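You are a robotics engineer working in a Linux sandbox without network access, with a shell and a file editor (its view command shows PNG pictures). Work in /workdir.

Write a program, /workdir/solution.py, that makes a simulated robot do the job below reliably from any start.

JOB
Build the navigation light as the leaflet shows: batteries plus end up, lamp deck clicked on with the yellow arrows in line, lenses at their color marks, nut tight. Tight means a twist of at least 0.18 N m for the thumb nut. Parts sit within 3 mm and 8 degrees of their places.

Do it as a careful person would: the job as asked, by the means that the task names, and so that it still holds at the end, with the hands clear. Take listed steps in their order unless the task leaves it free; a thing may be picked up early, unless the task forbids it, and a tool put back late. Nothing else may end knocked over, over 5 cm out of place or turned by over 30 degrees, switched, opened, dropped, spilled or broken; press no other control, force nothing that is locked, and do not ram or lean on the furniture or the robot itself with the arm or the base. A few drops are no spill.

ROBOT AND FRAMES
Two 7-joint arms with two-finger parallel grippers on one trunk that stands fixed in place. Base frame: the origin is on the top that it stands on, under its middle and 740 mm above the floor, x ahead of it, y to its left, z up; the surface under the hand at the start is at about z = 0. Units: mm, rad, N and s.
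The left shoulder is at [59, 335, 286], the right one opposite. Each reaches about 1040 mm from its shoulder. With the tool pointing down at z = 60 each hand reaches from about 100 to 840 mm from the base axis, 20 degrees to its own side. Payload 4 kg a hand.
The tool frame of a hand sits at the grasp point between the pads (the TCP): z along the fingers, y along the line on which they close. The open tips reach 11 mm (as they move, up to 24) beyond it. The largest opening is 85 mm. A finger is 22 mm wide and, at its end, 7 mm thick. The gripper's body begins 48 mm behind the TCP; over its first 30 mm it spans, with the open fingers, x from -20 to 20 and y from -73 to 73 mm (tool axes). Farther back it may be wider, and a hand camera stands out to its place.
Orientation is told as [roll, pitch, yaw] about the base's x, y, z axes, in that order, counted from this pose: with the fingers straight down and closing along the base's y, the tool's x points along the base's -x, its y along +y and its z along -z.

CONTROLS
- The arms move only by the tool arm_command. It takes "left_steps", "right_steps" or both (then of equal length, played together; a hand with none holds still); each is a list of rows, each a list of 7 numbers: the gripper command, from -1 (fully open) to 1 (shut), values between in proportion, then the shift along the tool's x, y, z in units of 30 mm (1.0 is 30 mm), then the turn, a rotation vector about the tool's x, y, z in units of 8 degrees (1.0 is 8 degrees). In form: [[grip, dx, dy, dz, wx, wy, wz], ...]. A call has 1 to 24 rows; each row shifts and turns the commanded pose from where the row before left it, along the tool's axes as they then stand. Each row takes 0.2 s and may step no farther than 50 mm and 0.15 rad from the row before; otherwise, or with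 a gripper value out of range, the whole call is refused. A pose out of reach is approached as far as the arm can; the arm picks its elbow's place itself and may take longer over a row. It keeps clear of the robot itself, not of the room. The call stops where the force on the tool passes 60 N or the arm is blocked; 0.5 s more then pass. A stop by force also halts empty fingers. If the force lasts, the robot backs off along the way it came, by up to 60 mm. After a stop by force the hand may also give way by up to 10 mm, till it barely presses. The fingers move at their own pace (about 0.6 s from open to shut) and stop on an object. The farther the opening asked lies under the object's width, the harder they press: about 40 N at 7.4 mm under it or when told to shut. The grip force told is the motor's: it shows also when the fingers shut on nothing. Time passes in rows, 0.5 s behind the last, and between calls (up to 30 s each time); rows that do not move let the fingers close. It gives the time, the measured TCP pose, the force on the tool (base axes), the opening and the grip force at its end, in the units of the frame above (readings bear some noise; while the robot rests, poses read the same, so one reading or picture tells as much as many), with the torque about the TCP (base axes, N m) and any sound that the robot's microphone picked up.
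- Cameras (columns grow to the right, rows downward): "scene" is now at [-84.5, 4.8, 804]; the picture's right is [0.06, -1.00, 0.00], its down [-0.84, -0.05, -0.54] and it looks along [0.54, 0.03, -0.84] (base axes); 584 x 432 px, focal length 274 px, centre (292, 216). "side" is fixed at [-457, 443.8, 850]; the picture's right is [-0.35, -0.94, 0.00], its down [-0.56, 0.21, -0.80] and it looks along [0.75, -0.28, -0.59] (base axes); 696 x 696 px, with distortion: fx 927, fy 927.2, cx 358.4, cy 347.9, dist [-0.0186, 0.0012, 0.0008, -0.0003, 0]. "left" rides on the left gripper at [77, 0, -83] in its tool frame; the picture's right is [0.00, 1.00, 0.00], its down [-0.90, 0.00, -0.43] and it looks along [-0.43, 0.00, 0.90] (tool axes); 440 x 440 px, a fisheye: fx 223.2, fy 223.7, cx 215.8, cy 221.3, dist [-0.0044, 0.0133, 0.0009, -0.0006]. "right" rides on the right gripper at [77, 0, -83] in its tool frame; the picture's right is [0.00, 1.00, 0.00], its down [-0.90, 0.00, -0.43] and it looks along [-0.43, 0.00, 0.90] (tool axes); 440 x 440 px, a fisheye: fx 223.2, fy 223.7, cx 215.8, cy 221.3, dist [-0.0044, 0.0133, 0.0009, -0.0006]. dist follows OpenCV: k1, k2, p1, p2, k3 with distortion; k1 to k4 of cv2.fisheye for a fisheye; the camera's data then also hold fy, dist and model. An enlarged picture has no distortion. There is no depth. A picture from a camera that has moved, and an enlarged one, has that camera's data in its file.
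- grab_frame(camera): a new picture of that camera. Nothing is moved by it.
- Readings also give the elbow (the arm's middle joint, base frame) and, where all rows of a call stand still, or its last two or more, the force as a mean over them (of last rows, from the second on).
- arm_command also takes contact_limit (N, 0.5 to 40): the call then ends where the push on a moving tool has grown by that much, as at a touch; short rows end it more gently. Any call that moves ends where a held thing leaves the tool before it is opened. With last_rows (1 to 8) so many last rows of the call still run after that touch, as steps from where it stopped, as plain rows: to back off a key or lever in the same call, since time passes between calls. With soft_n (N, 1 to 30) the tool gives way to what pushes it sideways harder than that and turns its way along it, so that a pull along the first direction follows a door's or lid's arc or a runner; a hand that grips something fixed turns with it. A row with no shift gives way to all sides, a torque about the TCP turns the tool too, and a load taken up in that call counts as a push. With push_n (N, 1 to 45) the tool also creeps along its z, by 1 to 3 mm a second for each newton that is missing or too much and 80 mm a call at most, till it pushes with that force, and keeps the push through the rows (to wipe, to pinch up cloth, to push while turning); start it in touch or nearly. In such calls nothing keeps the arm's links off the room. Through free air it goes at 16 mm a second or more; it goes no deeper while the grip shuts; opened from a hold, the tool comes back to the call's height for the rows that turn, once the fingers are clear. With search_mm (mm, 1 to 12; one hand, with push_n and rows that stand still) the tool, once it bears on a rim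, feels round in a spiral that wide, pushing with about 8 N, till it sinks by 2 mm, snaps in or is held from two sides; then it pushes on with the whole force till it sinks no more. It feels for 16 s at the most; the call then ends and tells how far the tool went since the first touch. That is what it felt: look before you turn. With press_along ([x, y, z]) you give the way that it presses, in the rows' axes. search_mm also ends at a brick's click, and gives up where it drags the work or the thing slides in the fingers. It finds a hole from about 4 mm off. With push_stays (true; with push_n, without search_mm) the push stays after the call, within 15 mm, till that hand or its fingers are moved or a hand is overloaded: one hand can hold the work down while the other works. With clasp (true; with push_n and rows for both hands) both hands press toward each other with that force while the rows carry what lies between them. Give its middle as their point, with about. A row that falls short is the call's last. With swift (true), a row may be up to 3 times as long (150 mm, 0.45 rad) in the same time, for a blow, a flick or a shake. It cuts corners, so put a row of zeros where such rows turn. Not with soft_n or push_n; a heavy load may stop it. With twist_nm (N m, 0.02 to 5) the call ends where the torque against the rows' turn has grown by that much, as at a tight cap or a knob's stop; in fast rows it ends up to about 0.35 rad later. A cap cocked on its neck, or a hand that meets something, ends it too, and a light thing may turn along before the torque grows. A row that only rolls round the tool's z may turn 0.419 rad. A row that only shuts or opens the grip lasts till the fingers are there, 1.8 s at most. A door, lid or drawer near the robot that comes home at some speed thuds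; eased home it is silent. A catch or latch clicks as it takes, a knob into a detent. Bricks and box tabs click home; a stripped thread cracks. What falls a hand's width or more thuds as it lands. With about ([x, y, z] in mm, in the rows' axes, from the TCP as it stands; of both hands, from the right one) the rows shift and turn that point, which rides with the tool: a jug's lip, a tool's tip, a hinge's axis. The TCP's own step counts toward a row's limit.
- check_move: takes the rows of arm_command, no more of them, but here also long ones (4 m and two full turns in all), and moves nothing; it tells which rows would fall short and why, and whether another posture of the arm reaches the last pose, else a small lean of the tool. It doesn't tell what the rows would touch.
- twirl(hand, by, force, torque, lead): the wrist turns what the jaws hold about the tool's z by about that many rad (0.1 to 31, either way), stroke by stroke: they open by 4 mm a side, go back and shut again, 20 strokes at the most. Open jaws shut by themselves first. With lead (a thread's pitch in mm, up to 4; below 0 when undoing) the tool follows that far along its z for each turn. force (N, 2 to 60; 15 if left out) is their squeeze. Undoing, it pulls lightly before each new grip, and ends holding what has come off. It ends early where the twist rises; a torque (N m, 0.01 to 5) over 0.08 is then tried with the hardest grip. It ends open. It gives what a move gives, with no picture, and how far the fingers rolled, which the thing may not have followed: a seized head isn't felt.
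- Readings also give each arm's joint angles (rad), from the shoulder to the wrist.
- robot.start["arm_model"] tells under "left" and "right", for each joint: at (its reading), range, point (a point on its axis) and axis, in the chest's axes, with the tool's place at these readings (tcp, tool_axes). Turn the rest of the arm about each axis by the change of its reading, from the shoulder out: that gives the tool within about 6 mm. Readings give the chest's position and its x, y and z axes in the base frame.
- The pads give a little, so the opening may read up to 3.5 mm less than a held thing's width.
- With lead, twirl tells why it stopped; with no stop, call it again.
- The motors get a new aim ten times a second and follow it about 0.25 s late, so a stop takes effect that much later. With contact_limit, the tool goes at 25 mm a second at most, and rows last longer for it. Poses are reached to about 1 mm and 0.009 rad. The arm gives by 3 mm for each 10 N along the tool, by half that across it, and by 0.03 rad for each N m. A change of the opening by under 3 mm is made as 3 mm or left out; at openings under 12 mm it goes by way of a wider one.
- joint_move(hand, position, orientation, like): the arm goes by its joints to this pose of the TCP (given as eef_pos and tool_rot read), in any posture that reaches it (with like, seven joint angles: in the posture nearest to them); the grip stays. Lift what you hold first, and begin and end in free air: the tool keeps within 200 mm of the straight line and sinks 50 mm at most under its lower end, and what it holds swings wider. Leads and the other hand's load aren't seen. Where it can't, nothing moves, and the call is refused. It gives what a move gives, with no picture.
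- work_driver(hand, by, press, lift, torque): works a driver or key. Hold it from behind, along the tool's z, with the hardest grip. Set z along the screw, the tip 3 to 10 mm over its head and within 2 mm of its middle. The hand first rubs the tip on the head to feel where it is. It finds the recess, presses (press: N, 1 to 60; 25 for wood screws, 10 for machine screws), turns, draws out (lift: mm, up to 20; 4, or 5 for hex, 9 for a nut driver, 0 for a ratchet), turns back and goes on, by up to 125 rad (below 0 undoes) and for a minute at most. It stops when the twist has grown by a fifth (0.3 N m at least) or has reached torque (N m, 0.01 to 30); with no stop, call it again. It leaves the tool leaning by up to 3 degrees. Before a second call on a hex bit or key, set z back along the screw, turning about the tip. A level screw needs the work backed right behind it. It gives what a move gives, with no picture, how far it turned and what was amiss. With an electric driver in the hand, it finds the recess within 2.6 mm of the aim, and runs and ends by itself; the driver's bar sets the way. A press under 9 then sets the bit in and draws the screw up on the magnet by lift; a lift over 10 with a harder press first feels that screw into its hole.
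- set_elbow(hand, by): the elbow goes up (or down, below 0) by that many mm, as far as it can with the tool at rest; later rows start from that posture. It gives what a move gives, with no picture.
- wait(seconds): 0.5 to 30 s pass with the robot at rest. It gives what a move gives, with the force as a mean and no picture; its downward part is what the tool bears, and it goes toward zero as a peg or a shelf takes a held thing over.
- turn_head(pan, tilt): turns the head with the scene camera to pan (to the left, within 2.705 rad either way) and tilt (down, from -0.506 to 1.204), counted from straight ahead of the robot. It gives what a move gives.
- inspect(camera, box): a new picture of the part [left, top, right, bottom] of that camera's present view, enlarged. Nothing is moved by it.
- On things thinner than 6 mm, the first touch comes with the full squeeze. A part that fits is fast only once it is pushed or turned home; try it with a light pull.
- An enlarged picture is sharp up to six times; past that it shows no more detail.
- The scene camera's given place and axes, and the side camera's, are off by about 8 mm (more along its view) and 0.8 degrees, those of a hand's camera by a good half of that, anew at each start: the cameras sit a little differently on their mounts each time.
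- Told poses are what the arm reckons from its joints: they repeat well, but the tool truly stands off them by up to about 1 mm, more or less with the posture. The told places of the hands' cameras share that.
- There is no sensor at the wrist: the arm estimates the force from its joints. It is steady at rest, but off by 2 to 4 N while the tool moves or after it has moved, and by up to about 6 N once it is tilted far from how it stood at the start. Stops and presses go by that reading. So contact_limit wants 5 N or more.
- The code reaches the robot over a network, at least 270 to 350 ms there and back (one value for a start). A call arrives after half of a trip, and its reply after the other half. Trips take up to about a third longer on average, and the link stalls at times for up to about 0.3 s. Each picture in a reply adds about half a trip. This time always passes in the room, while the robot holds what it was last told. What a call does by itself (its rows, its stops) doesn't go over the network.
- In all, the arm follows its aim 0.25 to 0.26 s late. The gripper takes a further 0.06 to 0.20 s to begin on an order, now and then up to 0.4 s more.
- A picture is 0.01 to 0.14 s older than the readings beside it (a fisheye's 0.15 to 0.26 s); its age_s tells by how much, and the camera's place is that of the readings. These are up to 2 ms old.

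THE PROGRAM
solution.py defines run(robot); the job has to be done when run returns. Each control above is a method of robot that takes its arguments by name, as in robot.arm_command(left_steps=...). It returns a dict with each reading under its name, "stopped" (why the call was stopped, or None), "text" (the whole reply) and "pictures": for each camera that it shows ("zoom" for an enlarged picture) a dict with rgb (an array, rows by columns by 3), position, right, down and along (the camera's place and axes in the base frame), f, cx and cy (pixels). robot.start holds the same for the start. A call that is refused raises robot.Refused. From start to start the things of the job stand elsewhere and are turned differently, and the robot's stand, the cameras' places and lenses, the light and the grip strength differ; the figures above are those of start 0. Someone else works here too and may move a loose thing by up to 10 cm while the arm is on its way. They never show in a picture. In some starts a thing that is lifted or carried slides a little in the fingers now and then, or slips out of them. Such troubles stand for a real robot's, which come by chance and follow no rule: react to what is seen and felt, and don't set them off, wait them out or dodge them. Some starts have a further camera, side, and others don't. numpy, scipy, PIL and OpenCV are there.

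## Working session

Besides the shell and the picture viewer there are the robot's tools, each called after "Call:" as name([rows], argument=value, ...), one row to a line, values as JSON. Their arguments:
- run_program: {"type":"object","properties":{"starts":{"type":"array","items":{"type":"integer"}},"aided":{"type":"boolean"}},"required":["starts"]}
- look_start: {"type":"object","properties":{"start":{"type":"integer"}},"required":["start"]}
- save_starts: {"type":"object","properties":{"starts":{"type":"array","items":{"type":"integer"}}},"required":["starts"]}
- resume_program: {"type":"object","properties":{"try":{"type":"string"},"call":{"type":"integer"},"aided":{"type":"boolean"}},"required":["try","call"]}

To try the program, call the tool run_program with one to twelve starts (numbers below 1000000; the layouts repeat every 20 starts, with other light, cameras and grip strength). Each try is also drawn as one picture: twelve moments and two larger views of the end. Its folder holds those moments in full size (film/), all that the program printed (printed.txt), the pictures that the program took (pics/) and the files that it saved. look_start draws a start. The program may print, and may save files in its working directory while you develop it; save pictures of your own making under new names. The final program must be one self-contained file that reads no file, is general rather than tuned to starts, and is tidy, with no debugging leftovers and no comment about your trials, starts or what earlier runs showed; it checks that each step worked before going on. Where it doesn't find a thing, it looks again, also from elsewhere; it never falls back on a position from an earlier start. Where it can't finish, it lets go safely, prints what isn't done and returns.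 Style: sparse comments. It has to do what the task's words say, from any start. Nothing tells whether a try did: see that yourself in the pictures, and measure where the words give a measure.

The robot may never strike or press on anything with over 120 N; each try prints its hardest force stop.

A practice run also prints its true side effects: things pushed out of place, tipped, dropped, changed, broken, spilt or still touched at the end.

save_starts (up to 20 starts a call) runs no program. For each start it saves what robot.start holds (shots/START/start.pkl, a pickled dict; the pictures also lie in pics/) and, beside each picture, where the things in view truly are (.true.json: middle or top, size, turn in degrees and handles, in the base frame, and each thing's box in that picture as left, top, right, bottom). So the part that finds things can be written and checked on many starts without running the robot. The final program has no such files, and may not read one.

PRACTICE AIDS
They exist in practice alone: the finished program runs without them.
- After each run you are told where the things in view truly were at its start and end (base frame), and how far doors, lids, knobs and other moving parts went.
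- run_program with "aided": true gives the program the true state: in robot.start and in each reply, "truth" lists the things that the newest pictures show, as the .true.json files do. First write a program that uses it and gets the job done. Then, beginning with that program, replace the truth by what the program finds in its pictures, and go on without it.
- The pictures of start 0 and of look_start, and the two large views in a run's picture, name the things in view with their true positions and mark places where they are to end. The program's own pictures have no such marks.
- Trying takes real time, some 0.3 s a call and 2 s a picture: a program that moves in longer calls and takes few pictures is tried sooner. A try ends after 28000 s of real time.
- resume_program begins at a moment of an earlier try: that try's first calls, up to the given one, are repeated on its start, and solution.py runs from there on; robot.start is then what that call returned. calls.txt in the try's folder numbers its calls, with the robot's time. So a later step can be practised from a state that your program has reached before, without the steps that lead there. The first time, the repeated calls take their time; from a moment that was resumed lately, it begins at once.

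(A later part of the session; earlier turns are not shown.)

View /workdir/m.png

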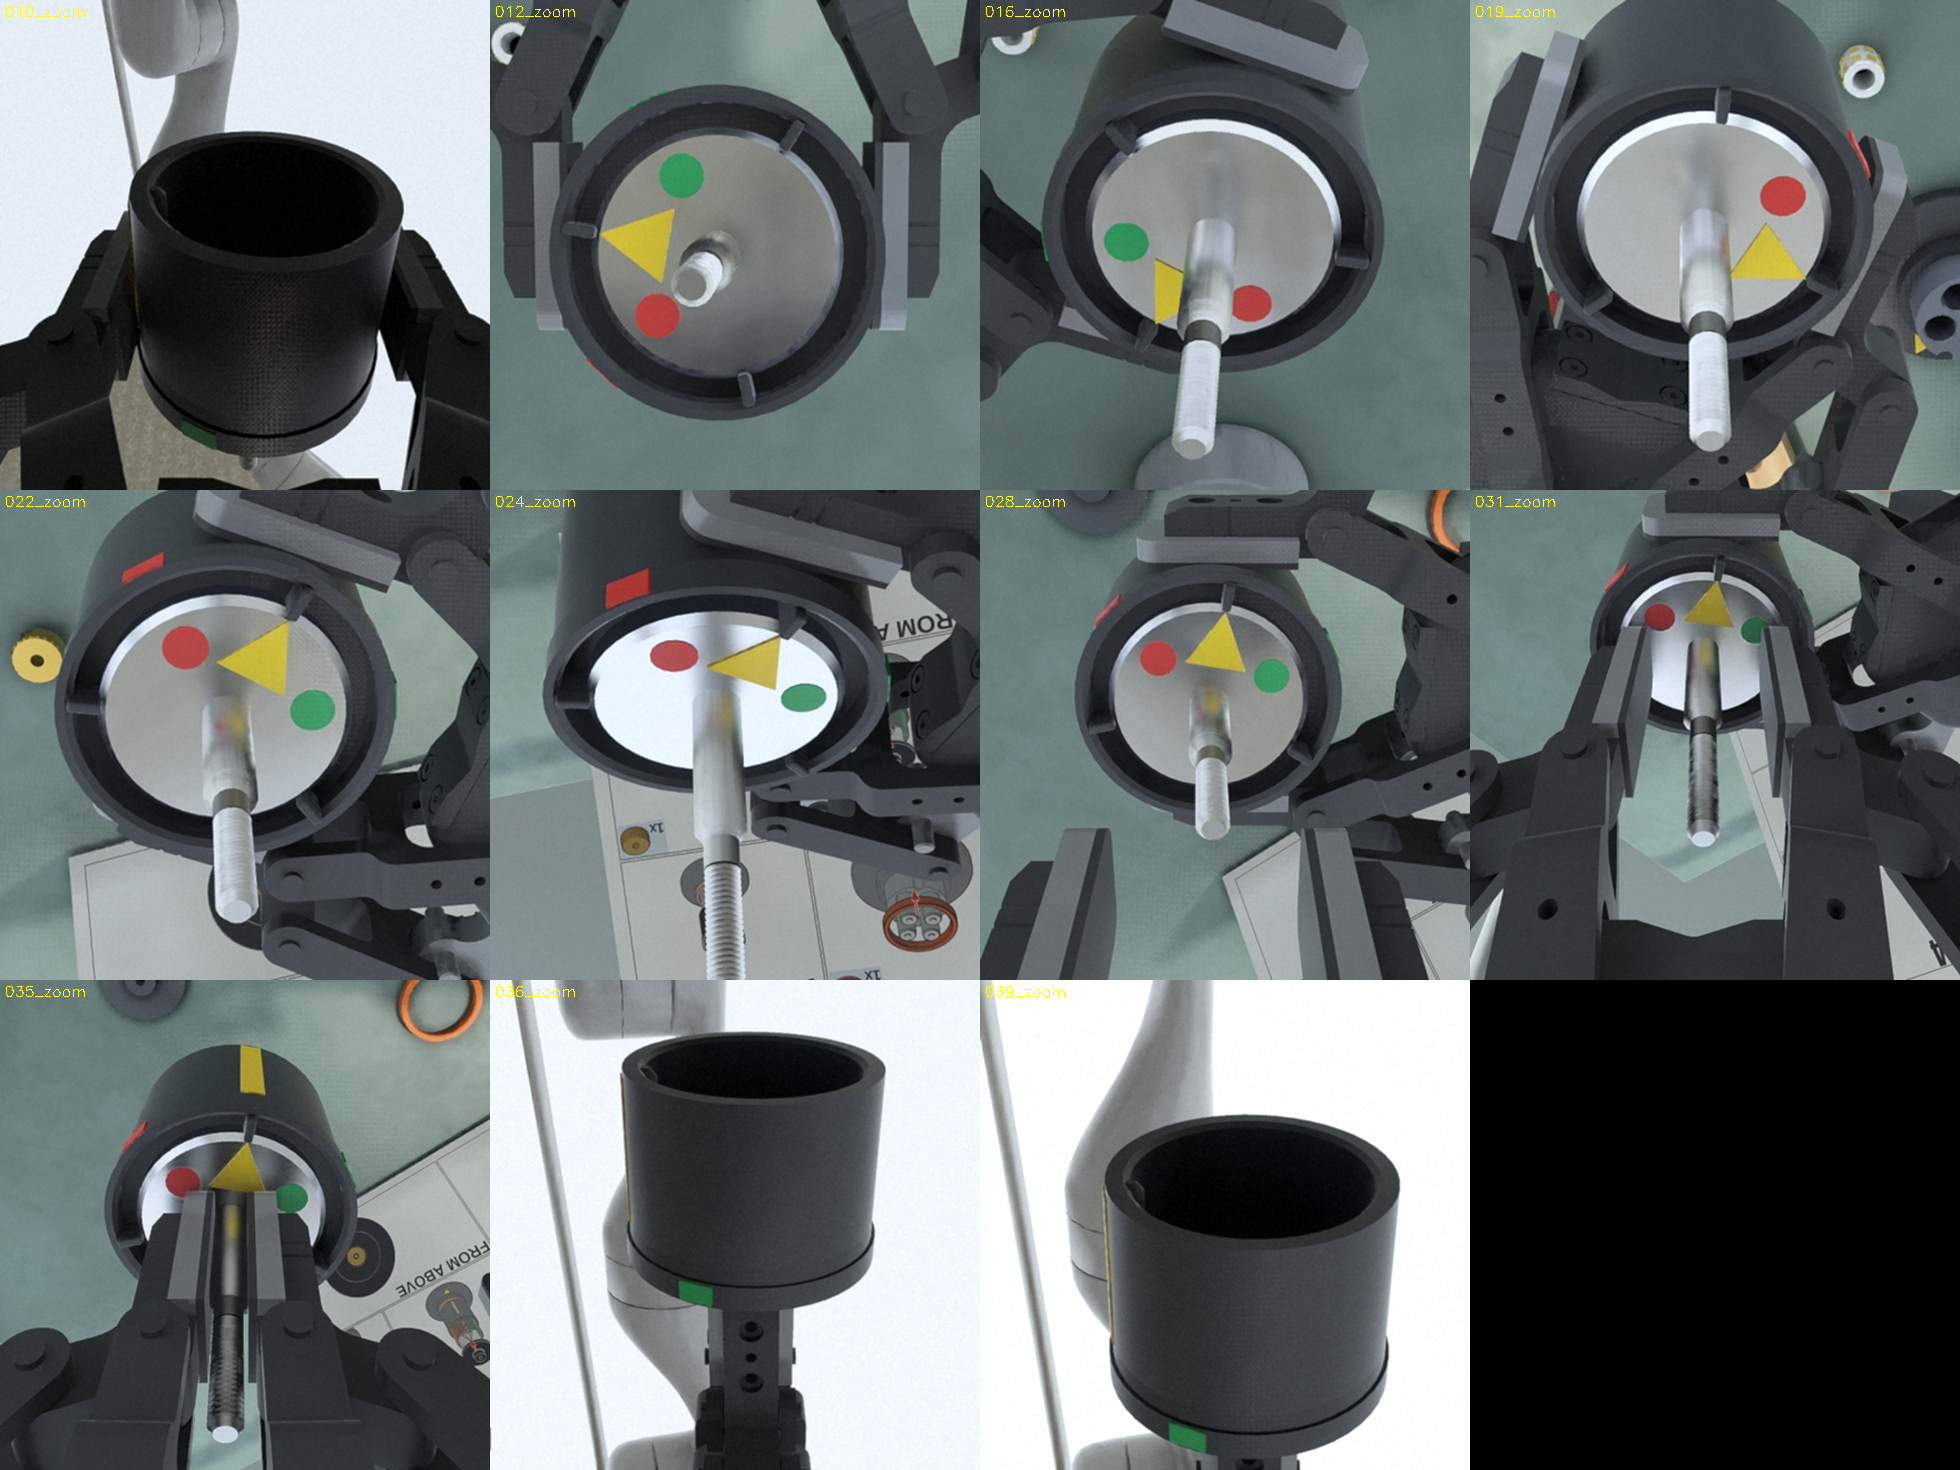

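```bash
cd /workdir && ls && ls src dev runs && cat src/a_base.py src/b_arm.py
```

```text
dev
m.png
m2.png
mont.py
pics
runs
shots
solution.py
src
start0
dev:
dbg.py
kin.py
m1.py
meas.py
top.py
x1.py
x2.py
x3.py
x4.py
x5.py
x6.py
x7.py
x8.py
xlib.py

runs:
002_start2
003_start2
004_start2
005_start2
006_start2
007_start2
008_start2
009_start20
009_start21
009_start22
009_start23
009_start24
009_start25
010_start2

src:
a_base.py
b_arm.py
e_rig.py
"""Builds the navigation light: batteries, seal ring, lamp deck, lamp ring, lenses, lid, thumb nut.

Lengths are in mm and angles in rad. Poses are 4 x 4 matrices in the base frame.
"""
import cv2
import numpy as np
from scipy.optimize import least_squares
from scipy.spatial.transform import Rotation

HANDS = ("left", "right")
OTHER = {"left": "right", "right": "left"}
DEG = np.pi / 180
UP = np.array([0.0, 0.0, 1.0])


class Setback(Exception):
    """A step did not work; it may be tried again."""


def shift(x=0.0, y=0.0, z=0.0):
    pose = np.eye(4)
    pose[:3, 3] = x, y, z
    return pose


def turn(x=0.0, y=0.0, z=0.0):
    pose = np.eye(4)
    pose[:3, :3] = Rotation.from_rotvec([x, y, z]).as_matrix()
    return pose


def inverse(pose):
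    return np.linalg.inv(pose)


def apply(pose, points):
    return np.asarray(points, float) @ pose[:3, :3].T + pose[:3, 3]


def unit(v):
    return v / np.maximum(np.linalg.norm(v, axis=-1, keepdims=True), 1e-9)


def wrap(angle):
    return (angle + np.pi) % (2 * np.pi) - np.pi


def heading(v):
    return np.arctan2(v[1], v[0])


def tilt(pose):
    return np.arccos(np.clip(pose[2, 2], -1, 1))


def difference(a, b):
    """Distance and angle between two poses."""
    return np.linalg.norm(a[:3, 3] - b[:3, 3]), Rotation.from_matrix(a[:3, :3].T @ b[:3, :3]).magnitude()


def circle(count):
    return np.arange(count) * 2 * np.pi / count


DOWN = turn(y=np.pi)


# ---------------------------------------------------------------- arms and free space

def tip_reach(opening):
    """How far the fingertips stand beyond the TCP at this opening."""
    sine = 0.649 - (85 - opening) / 114.3
    return min(24.0, 11 + 57.15 * (np.sqrt(1 - sine ** 2) - 0.761))


def hand_balls(opening):
    """The hand as balls (x, y, z, radius) in the tool frame."""
    tip, half = tip_reach(opening), opening / 2
    balls = [(0, 0, z, 39) for z in (-115, -155, -195, -235, -275)] + [(81, 0, -90, 20), (-52, 0, -93, 22)]
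    for side in (-1, 1):
        knuckle, link = np.array([half + 14, tip - 47]), np.array([49 + opening / 10, -58])
        balls += [(62, 25 * side, -143, 24), (0, 18 * side, -69, 21), (0, side * link[0], link[1], 16),
                  (0, side * knuckle[0], knuckle[1], 14),
                  (0, side * (knuckle[0] + link[0]) / 2, (knuckle[1] + link[1]) / 2, 15)]
        balls += [(x, side * (half + 3.3), tip - 3.5, 3.5) for x in (-7, 0, 7)]
        balls += [(x, side * (half + 6.5), tip - z, 6.5) for x in (-4.5, 4.5) for z in (13, 23, 33)]
    return np.array(balls, float)


def trunk_balls():
    foot = [(0, 0, 25, 52), (0, 0, 65, 45), (50, 0, 100, 30), (10, 0, 100, 34), (-55, 0, 100, 38)]
    pole = [(-160 * s, 0, 100 + 650 * s, 27) for s in np.linspace(0.05, 1, 17)]
    return np.array(foot + pole + [(-130, 0, 800, 85)], float)


class Arm:
    """Kinematics of one arm, for many postures at once."""

    def __init__(self, model, chest):
        self.at = np.array(model["at"])
        self.low, self.high = np.array(model["range"]).T
        self.points = np.array(model["point"]) + chest
        self.axes = unit(np.array(model["axis"]))
        self.tool = shift(*(np.array(model["tcp"]) + chest))
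        self.tool[:3, :3] = Rotation.from_matrix(np.array(model["tool_axes"]).T).as_matrix()
        self.column = np.array([(*self.points[0, :2], z, 50) for z in (30, 100, 170, 230)])

    def chain(self, q):
        """Joint points, joint axes and tool pose."""
        rot, pos = np.tile(np.eye(3), (len(q), 1, 1)), np.zeros((len(q), 3))
        points, axes = [], []
        for i, (point, axis) in enumerate(zip(self.points, self.axes)):
            points.append(rot @ point + pos)
            axes.append(rot @ axis)
            cross = np.cross(np.eye(3), axis)
            angle = (q[:, i] - self.at[i])[:, None, None]
            rot = rot @ (np.eye(3) + np.sin(angle) * cross + (1 - np.cos(angle)) * (cross @ cross))
            pos = points[-1] - rot @ point
        tool = np.tile(np.eye(4), (len(q), 1, 1))
        tool[:, :3, :3], tool[:, :3, 3] = rot, pos
        return np.stack(points, 1), np.stack(axes, 1), tool @ self.tool

    def seed(self, poses, swivel):
        wrist = poses[:, :3, 3] - 310 * poses[:, :3, 2] - self.points[1]
        q = np.tile([0, 0.4, 0, 1.7, 0, 1.0, 0], (len(poses), 1))
        q[:, 2] = swivel
        q[:, 0] = np.arctan2(wrist[:, 1], wrist[:, 0]) * self.axes[0, 2] + 0.8 * q[:, 2]
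        axes = np.swapaxes(self.chain(q)[2][:, :3, :3], 1, 2) @ poses[:, :3, :3]
        roll = np.arctan2(axes[:, 1, 0] - axes[:, 0, 1], axes[:, 0, 0] + axes[:, 1, 1])
        q[:, 6] = roll * np.sign(self.axes[6] @ self.tool[:3, 2])
        return q

    def solve(self, poses, seeds):
        """Postures for these poses, with the third joint as seeded, and their distance from the joints' ends."""
        q, error = seeds.copy(), np.ones(len(seeds))
        for _ in range(30):
            busy = error > 2e-4
            if not busy.any():
                break
            points, axes, tool = self.chain(q[busy])
            spin = Rotation.from_matrix(poses[busy, :3, :3] @ np.swapaxes(tool[:, :3, :3], 1, 2)).as_rotvec()
            miss = np.c_[(poses[busy, :3, 3] - tool[:, :3, 3]) / 300, spin]
            error[busy] = np.linalg.norm(miss, axis=1)
            jacobian = np.concatenate([np.cross(axes, tool[:, None, :3, 3] - points) / 300, axes], 2)
            jacobian[:, 2] = 0
            normal = np.swapaxes(jacobian, 1, 2) @ jacobian + 1e-3 * np.eye(6)
            step = (jacobian @ np.linalg.solve(normal, miss[..., None]))[..., 0]
            q[busy] += step / np.maximum(1, np.abs(step).max(1, keepdims=True) / 0.5)
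        q = wrap(q)
        slack = np.minimum(q - self.low, self.high - q)
        slack[:, 3] = np.minimum(slack[:, 3], q[:, 3] - 0.25)
        return q, np.where(error < 2e-3, slack.min(1), -1)

    def balls(self, q, hand):
        """Ball centres and radii: eight for the shoulder and upper arm, then the rest, the hand last."""
        points, axes, tool = self.chain(q)
        shoulder, elbow, wrist = points[:, 1], points[:, 3], points[:, 5]
        links = [(shoulder + s * axes[:, 1], 52) for s in (-28, 28)]
        links += [(shoulder + s * (elbow - shoulder), 48) for s in np.linspace(0.15, 0.85, 6)]
        links += [(elbow + s * axes[:, 3], 52) for s in (-28, 28)]
        links += [(elbow + s * (wrist - elbow), 43) for s in (0.2, 0.4, 0.6, 0.8)]
        links += [(wrist + s * axes[:, 5], 42) for s in (-20, 20)]
        in_hand = np.einsum("nij,mj->nmi", tool[:, :3, :3], hand[:, :3]) + tool[:, None, :3, 3]
        centres = np.concatenate([np.stack([c for c, _ in links], 1), in_hand], 1)
        return centres, np.r_[[r for _, r in links], hand[:, 3]]


def ball_gap(centres, radii, others, other_radii):
    apart = np.linalg.norm(centres[:, :, None] - others[..., None, :, :], axis=3)
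    return (apart - radii[:, None] - other_radii).min((1, 2))


class Room:
    """What the arms have to keep clear of, apart from the parts."""

    def __init__(self):
        self.low = np.array([-130.0, -445.0])
        self.high = np.array([620.0, 445.0])
        self.leaflet = None
        self.trunk = trunk_balls()

    def admit(self, place):
        """The table goes on for a good hand's width round every part."""
        self.low = np.minimum(self.low, place[:2] - 115)
        self.high = np.maximum(self.high, place[:2] + 115)

    def gap(self, centres, radii):
        border = np.minimum(centres[..., :2] - self.low, self.high - centres[..., :2])
        border[..., 0] += np.maximum(centres[..., 2] - 400, 0)
        gap = border.min(2) + 15
        if self.leaflet is None:
            gap = np.minimum(gap, np.hypot(np.maximum(280 - centres[..., 0], 0), np.maximum(centres[..., 2] - 270, 0)))
        else:
            x, y, z = np.moveaxis(apply(inverse(self.leaflet), centres), 2, 0)
            across = np.maximum.reduce([0.892 * x + 0.453 * z, z - 265, -195 - x])
            gap = np.minimum(gap, np.hypot(np.maximum(across, 0), np.maximum(np.abs(y) - 210, 0)))
        return (gap - radii).min(1)
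```

```bash
cd /workdir && cat src/e_rig.py dev/dbg.py dev/meas.py
```

```text
# ---------------------------------------------------------------- moving and looking

NO_BALLS = np.zeros((0, 4))
PARK = np.array([0, -0.1, 0, 1.15, 0, 1.3, 0])
LENS = shift(77, 0, -83) @ turn(y=-0.445) @ turn(z=np.pi / 2)


class Plan:
    def __init__(self, hand, index, cost, postures):
        self.hand, self.index, self.cost, self.postures = hand, index, cost, postures


class Rig:
    """The robot: its readings, its cameras and moves that keep clear of the room and the parts."""

    def __init__(self, robot):
        self.robot = robot
        self.state = dict(robot.start)
        chest = np.array(self.state["chest position"])
        self.arms = {hand: Arm(self.state["arm_model"][hand], chest) for hand in HANDS}
        self.room = Room()
        self.parts = []
        self.aim = {hand: self.pose(hand) for hand in HANDS}
        self.opening = {hand: 85.0 for hand in HANDS}
        self.frames = dict(robot.start["pictures"])
        self.mounts = {camera: np.eye(4) for camera in HANDS + ("scene",)}

    def call(self, control, **arguments):
        try:
            reply = getattr(self.robot, control)(**arguments)
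        except self.robot.Refused as refusal:
            note("REFUSED", control, refusal)  # dbg
            raise Setback(f"{control} was refused: {refusal}")
        self.state.update(reply)
        note_call(self, control, arguments, reply)  # dbg
        return reply

    def pose(self, hand):
        pose = shift(*self.state[hand + "_eef_pos"])
        pose[:3, :3] = Rotation.from_euler("xyz", self.state[hand + "_tool_rot"]).as_matrix()
        return pose @ DOWN

    def joints(self, hand):
        return np.array(self.state[hand + "_joint angles"])

    def width(self, hand):
        return self.state[hand + "_grip_width"]

    def force(self, hand):
        return np.array(self.state[hand + "_ft_force"])

    def held(self, hand):
        return next((part for part in self.parts if part.hand == hand), None)

    def rows(self, hand, rows, **options):
        """Plays rows of (shift, turn) in the tool's axes."""
        grip = float(np.clip(1 - self.opening[hand] / 42.5, -1, 1))
        steps = [[grip, *(row[:3] / 30).tolist(), *(row[3:] / (8 * DEG)).tolist()] for row in np.array(rows, float)]
        for first in range(0, len(steps), 24):
            reply = self.call("arm_command", **{hand + "_steps": steps[first:first + 24]}, **options)
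            if reply["stopped"]:
                break
        for row in np.array(rows, float):
            self.aim[hand] = self.aim[hand] @ shift(*row[:3]) @ turn(*row[3:])
        distance, angle = difference(self.aim[hand], self.pose(hand))
        if reply["stopped"] or "push_n" in options or distance > 4 or angle > 0.04:
            self.aim[hand] = self.pose(hand)
        return reply

    def glide(self, hand, goal, step=30.0, **options):
        """Moves in a straight line; tells whether nothing stopped it."""
        rest = inverse(self.aim[hand]) @ goal
        spin = Rotation.from_matrix(rest[:3, :3]).as_rotvec()
        count = int(max(np.linalg.norm(rest[:3, 3]) / step, np.linalg.norm(spin) / 0.1)) + 1
        rows = [np.r_[rest[:3, 3] / count @ turn(*spin * i / count)[:3, :3], spin / count] for i in range(count)]
        return not self.rows(hand, rows, **options)["stopped"]

    def grip(self, hand, opening):
        self.opening[hand] = opening
        self.rows(hand, [np.zeros(6)])
        return self.width(hand)

    def rest(self):
        self.call("wait", seconds=0.5)

    def body(self, hand, opening=None):
        part = self.held(hand)
        if opening is None:
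            opening = self.width(hand)
        if part is None:
            return hand_balls(opening)
        return np.vstack([hand_balls(opening), part.balls(part.in_hand)])

    def gap(self, hand, q, body, skip=(), other=None):
        """The clearance of each posture. The other arm is taken as it stands, or as given."""
        centres, radii = self.arms[hand].balls(q, body)
        far = OTHER[hand]
        far_q = self.joints(far) if other is None else other
        far_centres, far_radii = self.arms[far].balls(far_q[None], hand_balls(self.width(far)))
        fixed = np.vstack([self.room.trunk, self.arms[far].column, np.c_[far_centres[0], far_radii]])
        column = self.arms[hand].column
        gaps = [ball_gap(centres, radii, fixed[:, :3], fixed[:, 3]),
                ball_gap(centres[:, 14:], radii[14:], column[:, :3], column[:, 3]),
                ball_gap(centres[:, 21:], radii[21:], centres[:, :8], radii[:8]),
                self.room.gap(centres[:, 2:], radii[2:]) - 5,
                np.where(radii > 13, centres[..., 2] - radii, 99).min(1) + 12]
        things = [part.balls() for part in self.parts if part.pose is not None and not part.hand and part not in skip]
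        if things:
            things = np.vstack(things)
            gaps.append(2 * ball_gap(centres[:, 14:], radii[14:], things[:, :3], things[:, 3]))
        return np.min(gaps, axis=0)

    def plans(self, hand, tracks, costs=0.0, opening=None, skip=(), other=None):
        """Rates tracks, which are equally long lists of tool poses; gives the feasible ones, the best first."""
        arm, tracks = self.arms[hand], np.array(tracks)
        costs = np.broadcast_to(costs, len(tracks))
        body = self.body(hand, opening)
        if other is None:
            other = self.joints(OTHER[hand]) if self.held(OTHER[hand]) else PARK
        found = []
        for swivel in (0.0, 0.7, -0.7):
            extra = costs + 1.5 * abs(swivel)
            index = np.flatnonzero(extra < min([plan.cost for plan in found], default=np.inf))
            q, postures, worst = None, np.zeros(tracks.shape[:2] + (7,)), np.zeros(len(tracks))
            for k in reversed(range(tracks.shape[1])):
                if len(index) == 0:
                    break
                before = arm.seed(tracks[index, k], swivel) if q is None else q
                after, slack = arm.solve(tracks[index, k], before)
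                good = slack > 0.04
                if q is not None:
                    good &= np.abs(after - before).max(1) < 2
                index, q, slack = index[good], after[good], slack[good]
                gap = np.concatenate([self.gap(hand, q[i:i + 64], body, skip, other) for i in range(0, len(q), 64)] or [[]])
                postures[index, k] = q
                worst[index] = np.maximum(worst[index], 2 * np.maximum(1 - slack / 0.25, 0) ** 2
                                          + 3 * np.maximum(1 - gap / 30, 0) ** 2)
                index, q = index[gap > 0], q[gap > 0]
            for i in index:
                way = 0.2 * np.abs(postures[i, 0] - self.joints(hand)).max()
                found.append(Plan(hand, i, extra[i] + worst[i] + way, postures[i]))
        return sorted(found, key=lambda plan: plan.cost)

    def passable(self, hand, start, end, skip):
        q = start + np.linspace(0, 1, int(np.abs(end - start).max() / 0.04) + 3)[:, None] * (end - start)
        tcp = self.arms[hand].chain(q)[2][:, :3, 3]
        line = tcp[-1] - tcp[0]
        along = np.clip((tcp - tcp[0]) @ line / max(line @ line, 1), 0, 1)
        if np.linalg.norm(tcp - tcp[0] - along[:, None] * line, axis=1).max() > 170:
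            return False
        if tcp[:, 2].min() < min(tcp[0, 2], tcp[-1, 2]) - 35:
            return False
        gap = self.gap(hand, q, self.body(hand), skip)
        away = np.linalg.norm(tcp[:, None] - tcp[[0, -1]], axis=2)
        return bool(np.all(gap >= np.minimum(20, (gap[[0, -1]] - 3 + 0.1 * away).min(1))))

    def route(self, hand, goal, skip):
        arm, start = self.arms[hand], self.joints(hand)
        if self.passable(hand, start, goal, skip):
            return [goal]
        stops = []
        for q in (start, goal, (start + goal) / 2):
            pose = arm.chain(q[None])[2][0]
            moved = np.array([shift(x, y, z) @ pose for x, y in ((0, 0), (70, 0), (-70, 0), (0, 70), (0, -70))
                              for z in (0, 60, 140, 260) if x or y or z])
            raised, slack = arm.solve(moved, np.tile(q, (len(moved), 1)))
            stops += list(raised[slack > 0.04])
            stops += [np.r_[swing, PARK[1:6], q[6]] for swing in (0, q[0] / 2, q[0])]
        stops = np.array(stops)
        nodes = np.vstack([start, goal, stops[self.gap(hand, stops, self.body(hand), skip) > 8]])
        length = np.abs(nodes[:, None] - nodes).max(2) + 0.4
        checked = set()
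        for _ in range(400):
            cost, after = length[:, 1].copy(), np.ones(len(nodes), int)
            cost[1] = 0
            for _ in range(4):
                after, cost = np.argmin(length + cost, 1), np.r_[(length + cost).min(1)]
                cost[1] = 0
            if not np.isfinite(cost[0]):
                break
            path = [0]
            while path[-1] != 1 and len(path) < 8:
                path.append(after[path[-1]])
            for a, b in zip(path, path[1:]):
                if (a, b) not in checked and not self.passable(hand, nodes[a], nodes[b], skip):
                    length[a, b] = length[b, a] = np.inf
                    break
                checked.add((a, b))
            else:
                return list(nodes[path[1:]])
        raise Setback(f"the {hand} arm finds no clear way")

    def travel(self, hand, goal, skip=()):
        """Goes to a posture by the joints."""
        for q in self.route(hand, goal, skip):
            pose = self.arms[hand].chain(q[None])[2][0]
            angles = Rotation.from_matrix((pose @ DOWN)[:3, :3]).as_euler("xyz")
            reply = self.call("joint_move", hand=hand, position=pose[:3, 3].tolist(), orientation=angles.tolist(),
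                              like=q.tolist())
            self.aim[hand] = self.pose(hand)
            if reply["stopped"] or difference(pose, self.pose(hand))[0] > 10:
                raise Setback(f"the {hand} arm was stopped on its way")

    def park(self, hand):
        now = self.joints(hand)
        if np.abs(now - PARK)[:6].max() > 0.15:
            self.travel(hand, np.r_[PARK[:6], np.clip(now[6], -2.0, 2.0)])

    def start(self, plan, skip=()):
        """Goes to the first pose of a plan, with the other arm out of the way unless it is at work."""
        if not self.held(OTHER[plan.hand]):
            self.park(OTHER[plan.hand])
        self.travel(plan.hand, plan.postures[0], skip)

    def picture(self, camera, centre, reach):
        """An enlarged picture of what lies within reach of centre."""
        frame = self.frames[camera]
        height, width = frame["rgb"].shape[:2]
        told = camera_pose(frame) if camera == "scene" else self.pose(camera) @ LENS
        x, y, z = apply(inverse(told @ self.mounts[camera]), centre)
        distance = np.linalg.norm([x, y, z])
        scale = 1 / z if camera == "scene" else np.arctan2(np.hypot(x, y), z) / max(np.hypot(x, y), 1e-6)
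        half = np.clip(frame["f"] * np.arctan(reach / distance), height / 12 + 1, 0.3 * height)
        half = np.array([half * width / height, half])
        middle = np.clip(frame["f"] * scale * np.array([x, y]) + (frame["cx"], frame["cy"]), half, (width, height) - half)
        reply = self.call("inspect", camera=camera, box=[int(v) for v in np.r_[middle - half, middle + half]])
        view = View(reply["pictures"]["zoom"], self.mounts[camera])
        view.hands = [(self.pose(hand), self.width(hand)) for hand in HANDS]
        return view


def note(*a):
    print(*a, file=open('log.txt','a'))
def P4(T):
    return 'None' if T is None else '(%.1f %.1f %.1f | yaw %.1f tilt %.1f)'%(*T[:3,3],heading(T[:3,0])/DEG,tilt(T)/DEG)
CALLS=[0]
def note_call(rig,control,a,r):
    CALLS[0]+=1
    if control in('inspect','grab_frame','turn_head'):
        note(f'  #{CALLS[0]} {control} {a.get("camera","")}'); return
    h=a.get('hand') or ('left' if 'left_steps' in a else 'right' if 'right_steps' in a else getattr(rig,'_h','right')); rig._h=h
    t=rig.state
    extra=[l for l in r['text'].split('\n') if not l.startswith(('left_','right_','chest','head','clock','left joints','right joints','stopped in'))]
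    o={k:v for k,v in a.items() if k not in('left_steps','right_steps','hand','position','orientation','like')}
    note(f"  #{CALLS[0]} [{t['clock']}] {control[:5]} {h[0]} {o or ''} p{t[h+'_eef_pos']} r{t[h+'_tool_rot']} F{t[h+'_ft_force']} Tz{t[h+'_torque'][2]} w{t[h+'_grip_width']}/{t[h+'_grip_force']}",'STOP:'+r['stopped'][:110] if r['stopped'] else '',' | '.join(extra)[:400])
import numpy as np,cv2,json,glob
from scipy.spatial.transform import Rotation as Rot
from scipy.optimize import least_squares
np.set_printoptions(precision=2,suppress=True,linewidth=170)
def load(fn):
    c=json.load(open(fn[:-3]+'json')); c['img']=cv2.imread(fn)[...,::-1].astype(np.float32)
    c['R']=Rot.from_matrix(np.array([c['right'],c['down'],c['along']])).as_matrix(); c['pos']=np.array(c['position']); c['fn']=fn
    c['sm']=cv2.GaussianBlur(c['img'],(0,0),0.8)
    return c
def cam(c,m): return c['pos']+c['R'].T@m[:3], Rot.from_rotvec(m[3:]/1000).as_matrix()@c['R']
def pr(c,m,P):
    p,R=cam(c,m); q=(P-p)@R.T
    return q[:,:2]/q[:,2:]*c['f']+[c['cx']-.5,c['cy']-.5]
def circ(cen,r,n=48,a0=0,a1=2*np.pi):
    a=a0+(np.arange(n)+.5)/n*(a1-a0); u=np.c_[np.cos(a),np.sin(a),0*a]
    return np.array(cen)+r*u,np.c_[-u[:,1],u[:,0],0*a]
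def edges(c,uv,nr,L):
    s=np.arange(-L-1,L+1.01,.5); tg=np.c_[-nr[:,1],nr[:,0]]
    pf=0
    for t in(-1.5,0,1.5):
        q=(uv+t*tg)[:,None]+s[None,:,None]*nr[:,None]
        pf=pf+cv2.remap(c['sm'],q[...,0].astype('f4'),q[...,1].astype('f4'),cv2.INTER_LINEAR,borderMode=cv2.BORDER_REPLICATE)/3
    g=np.linalg.norm(pf[:,2:]-pf[:,:-2],axis=2); s=s[1:-1]
    k=np.argmax(g[:,1:-1]*np.exp(-.5*(s[1:-1]/L)**2),1)+1; i=np.arange(len(k))
    a,b,d=g[i,k-1],g[i,k],g[i,k+1]
    return s[k]+.25*np.clip((a-d)/np.minimum(a-2*b+d,-1e-3),-2,2),b
def bundle(views,x0,model,Ls=(14,8,5,3,2,2),prior=None):
    x=np.array(x0,float)
    for L in Ls:
        obs=[]
        for i,c in enumerate(views):
            m,P,T,w0=model(x,i,None); uv=pr(c,m,P); t=pr(c,m,P+.1*T)-uv; t/=np.linalg.norm(t,axis=1)[:,None]; nr=np.c_[t[:,1],-t[:,0]]
            d,g=edges(c,uv,nr,L); obs.append((uv+d[:,None]*nr,nr,np.clip(g/8,0,1)*w0))
        def res(x):
            r=[]
            for i,c in enumerate(views):
                m,P,T,_=model(x,i,None); r.append(((pr(c,m,P)-obs[i][0])*obs[i][1]).sum(1)*obs[i][2])
            if prior: r.append(prior(x))
            return np.concatenate(r)
        x=least_squares(res,x,loss='cauchy',f_scale=max(.4,L/6),max_nfev=8).x
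    r=res(x); return x,np.median(np.abs(r[r!=0]))
def draw(c,m,P,s=2):
    im=cv2.resize(c['img'][...,::-1].astype('u1'),None,fx=s,fy=s,interpolation=cv2.INTER_CUBIC)
    for u in pr(c,m,P): cv2.circle(im,tuple(np.round(((u+.5)*s-.5)*8).astype(int)),8,(0,0,255),-1,cv2.LINE_AA,3)
    return im
```

```bash
cd /workdir && cat dev/x8.py dev/x7.py dev/m1.py; cat mont.py
```

```text
class Fake:
    def __init__(s,c,r,h): s.c,s.r,s.h=c,r,h; s.pose=np.eye(4); s.hand=None
    def balls(s,T=None): return np.array([[s.c[0],s.c[1],s.h-s.r,s.r]])
class View:
    def __init__(s,p,m): pass
def run(robot):
    import time
    rig=Rig(robot); t0=time.time()
    rig.room.leaflet=shift(554,-88,0)@turn(z=178*DEG)
    for t in robot.start['truth']:
        if 'leaflet' not in t['name'] and 'deck' not in t['name']: rig.parts.append(Fake(t['centre'],max(t['size'][:2])/2,t['size'][2]))
    a=-126*DEG; c=np.array([167,-182,31.])-np.array([np.cos(a),np.sin(a),0])*27
    G=shift(*c)@turn(z=a)@DOWN@shift(z=-3)
    pl=rig.plans('left',[[G@shift(z=-100),G]])[0]; note(pl.cost,time.time()-t0)
    rig.start(pl); rig.glide('left',G); rig.grip('left',0); rig.glide('left',shift(z=150)@G)
    # deck frame in the left tool: z along -x_tool
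    H=shift(25,0,3)@turn(y=-np.pi/2)
    tr=[];info=[]
    for x in (250,330,400):
      for y in (-120,-50,20):
        for z in (180,260):
          for az in np.arange(-150,-20,20)*DEG:
            for lean in (0,25*DEG,45*DEG):
              T=shift(x,y,z)@turn(z=az)@turn(y=lean)@inverse(H)
              tr.append([T]); info.append((x,y,z,round(az/DEG),round(lean/DEG)))
    t0=time.time(); pls=rig.plans('left',tr); note(time.time()-t0,len(pls),[(info[p.index],round(p.cost,2),np.round(p.postures[0],2)) for p in pls[:6]])
    pl=[p for p in pls if info[p.index][4]==0][0]; note(info[pl.index],pl.postures)
    rig.start(pl); Dk=rig.pose('left')@H
    rig.picture('left',apply(Dk,[0,0,10]),50)
    for yaw,el,d in((0,5,200),(-70,30,200),(-160,30,200),(-250,30,190),(-250,55,190)):
        cam=Dk@shift(z=50)@turn(z=yaw*DEG)@turn(y=-el*DEG)@shift(z=d)@DOWN@turn(z=np.pi/2)
        p=rig.plans('right',[[cam@inverse(LENS)]],other=rig.joints('left'))
        if p:
            rig.travel('right',p[0].postures[0]); rig.picture('right',apply(Dk,[0,0,55]),42)
        else: note('none',yaw)
    B=[Dk@shift(z=74)@turn(z=y)@DOWN for y in circle(12)]
    p=rig.plans('right',[[b@shift(z=-60),b] for b in B],opening=30,other=rig.joints('left')); note([(q.index,round(q.cost,2)) for q in p])
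    rig.grip('right',30); rig.travel('right',p[0].postures[0]); rig.picture('right',apply(Dk,[0,0,65]),50)
    rig.glide('right',B[p[0].index]@shift(z=5),step=5,contact_limit=5); rig.picture('right',apply(Dk,[0,0,65]),50)
    rig.grip('right',0); rig.grip('left',85); rig.glide('left',rig.aim['left']@shift(z=-90)); rig.picture('right',apply(Dk,[0,0,40]),55)
    rig.picture('left',apply(Dk,[0,0,40]),60)
    rig.glide('right',shift(z=40)@rig.aim['right']);rig.picture('left',apply(Dk,[0,0,50]),50)
def run(robot):
    st=robot.start
    arms={h:Arm(st['arm_model'][h],np.array(st['chest position'])) for h in HANDS}
    rows={h+'_steps':[[-1,0,0,-(430-st[h+'_eef_pos'][2])/30/5,0,0,0]]*5 for h in HANDS}
    r=robot.arm_command(**rows)
    for h in HANDS:
        q=np.array([0,-.1,0,1.15,0,1.3,np.clip(r[h+'_joint angles'][6],-2.2,2.2)])
        T=arms[h].chain(q[None])[2][0]
        robot.joint_move(hand=h,position=T[:3,3].tolist(),orientation=Rotation.from_matrix((T@DOWN)[:3,:3]).as_euler('xyz').tolist(),like=q.tolist())
    robot.turn_head(pan=0,tilt=1.1)
    p=robot.grab_frame(camera='scene')['pictures']['scene']
    for x in (170,540):
        for y in (-330,0,330):
            d=np.array([x,y,0])-p['position']; z=d@p['along']
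            u,v=p['cx']+p['f']*(d@p['right'])/z,p['cy']+p['f']*(d@p['down'])/z
            hw=p['f']*310/z; hh=hw*432/584
            robot.inspect(camera='scene',box=[int(u-hw),int(v-hh),int(u+hw),int(v+hh)])
    import json; json.dump(st['truth'],open('truth.json','w'))
from meas import *
import sys; sys.path.insert(0,'/workdir'); import mont
V=[load(f) for f in sorted(glob.glob('/workdir/runs/004_start2/pics/*zoom.png'))]
def basepts(p,g,eye):
    Ps=[];Ts=[];W=[]
    a=p[3]
    P,T=circ([p[0],p[1],p[2]+44],g[0],64);Ps.append(P);Ts.append(T);W.append(np.ones(64))
    for k in range(4):
        b=a+np.pi/4+k*np.pi/2
        P,T=circ([p[0]+g[1]*np.cos(b),p[1]+g[1]*np.sin(b),p[2]+44],g[2],24);Ps.append(P);Ts.append(T)
        e=eye-P;W.append(((e[:,0]*T[:,1]-e[:,1]*T[:,0])>0.3*np.linalg.norm(e[:,:2],axis=1))*1.)
    P,T=circ([p[0],p[1],p[2]+g[4]],g[3],64);Ps.append(P);Ts.append(T);e=eye-P;s=(e[:,0]*T[:,1]-e[:,1]*T[:,0]);W.append((s<0)*1.)
    P,T=circ([p[0],p[1],p[2]],g[3],64);Ps.append(P);Ts.append(T);W.append((s>30)*1.)
    return np.vstack(Ps),np.vstack(Ts),np.concatenate(W)
for nm,vs in(('left',V[:9]),('right',V[9:])):
    def model(x,i,_):
        return (x[:6],)+basepts(x[6:10],x[10:15],vs[i]['pos'])
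    x0=[0]*6+[284,115,0,50*np.pi/180,25,13.4,8.3,50,10]
    pri=lambda x:np.r_[(x[10:15]-x0[10:15])*wp,x[8]*3]
    wp=30; x,r=bundle(vs,x0,model,(25,20,14,10,6),pri)
    wp=.01; x,r=bundle(vs,x,model,(4,3,2,2),pri); print(nm,x,r,x[9]*180/np.pi)
    for i,c in enumerate(vs):
        y,r=bundle([c],x[6:10],lambda y,j,_:(x[:6],)+basepts(y,x[10:15],c['pos']),(3,2,2)); print('   ',y-x[6:10],round(r,2))
    ims=[]
    for i in(0,4,5):
        m,P,T,w=model(x,i,0); ims.append(draw(vs[i],m,P[w>0]))
mont.mont(ims,'/workdir/m.png',3,660)
import sys,cv2,numpy as np,os
def mont(files,out,cols=4,w=480,label=True):
    ims=[]
    for f in files:
        im=cv2.imread(f) if isinstance(f,str) else f
        h=int(im.shape[0]*w/im.shape[1]); im=cv2.resize(im,(w,h),interpolation=cv2.INTER_AREA if w<im.shape[1] else cv2.INTER_CUBIC)
        if label and isinstance(f,str): cv2.putText(im,os.path.basename(f)[:-4],(4,16),0,0.5,(0,255,255),1)
        ims.append(im)
    H=max(i.shape[0] for i in ims)
    ims=[np.pad(i,((0,H-i.shape[0]),(0,0),(0,0))) for i in ims]
    while len(ims)%cols: ims.append(np.zeros_like(ims[0]))
    cv2.imwrite(out,np.vstack([np.hstack(ims[i:i+cols]) for i in range(0,len(ims),cols)]))
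if __name__=='__main__':
    mont(sys.argv[3:],'m.png',int(sys.argv[1]),int(sys.argv[2]))
```

```bash
cd /workdir && ls runs/010_start2/pics runs/005_start2/pics runs/004_start2/pics runs/009_start20/pics shots/3 shots/3/pics | grep -v json | tr '\n' ' '; python3 mont.py 4 440 $(ls runs/010_start2/pics/*zoom.png)
```

```text
runs/004_start2/pics: 000_left.png 000_right.png 000_scene.png 000_side.png 004_zoom.png 007_zoom.png 010_zoom.png 013_zoom.png 015_zoom.png 018_zoom.png 020_zoom.png 023_zoom.png 026_zoom.png 030_zoom.png 033_zoom.png 036_zoom.png 039_zoom.png 041_zoom.png 044_zoom.png 047_zoom.png 050_zoom.png 052_zoom.png  runs/005_start2/pics: 000_left.png 000_right.png 000_scene.png 000_side.png 004_zoom.png 006_zoom.png 009_zoom.png 011_zoom.png 013_zoom.png 016_zoom.png 021_zoom.png 023_zoom.png 026_zoom.png 028_zoom.png 031_zoom.png 033_zoom.png 036_zoom.png 038_zoom.png 041_zoom.png 044_zoom.png 047_zoom.png 053_zoom.png 055_zoom.png 058_zoom.png 061_zoom.png 066_zoom.png 068_zoom.png  runs/009_start20/pics: 000_left.png 000_right.png 000_scene.png 000_side.png 007_scene.png 008_zoom.png 009_zoom.png 010_zoom.png 011_zoom.png 012_zoom.png 013_zoom.png  runs/010_start2/pics: 000_left.png 000_right.png 000_scene.png 000_side.png 010_zoom.png 012_zoom.png 016_zoom.png 019_zoom.png 022_zoom.png 024_zoom.png 028_zoom.png 031_zoom.png 035_zoom.png 036_zoom.png 039_zoom.png  shots/3: pics start.pkl  shots/3/pics: 000_left.png 000_right.png 000_scene.png 000_side.png 
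```

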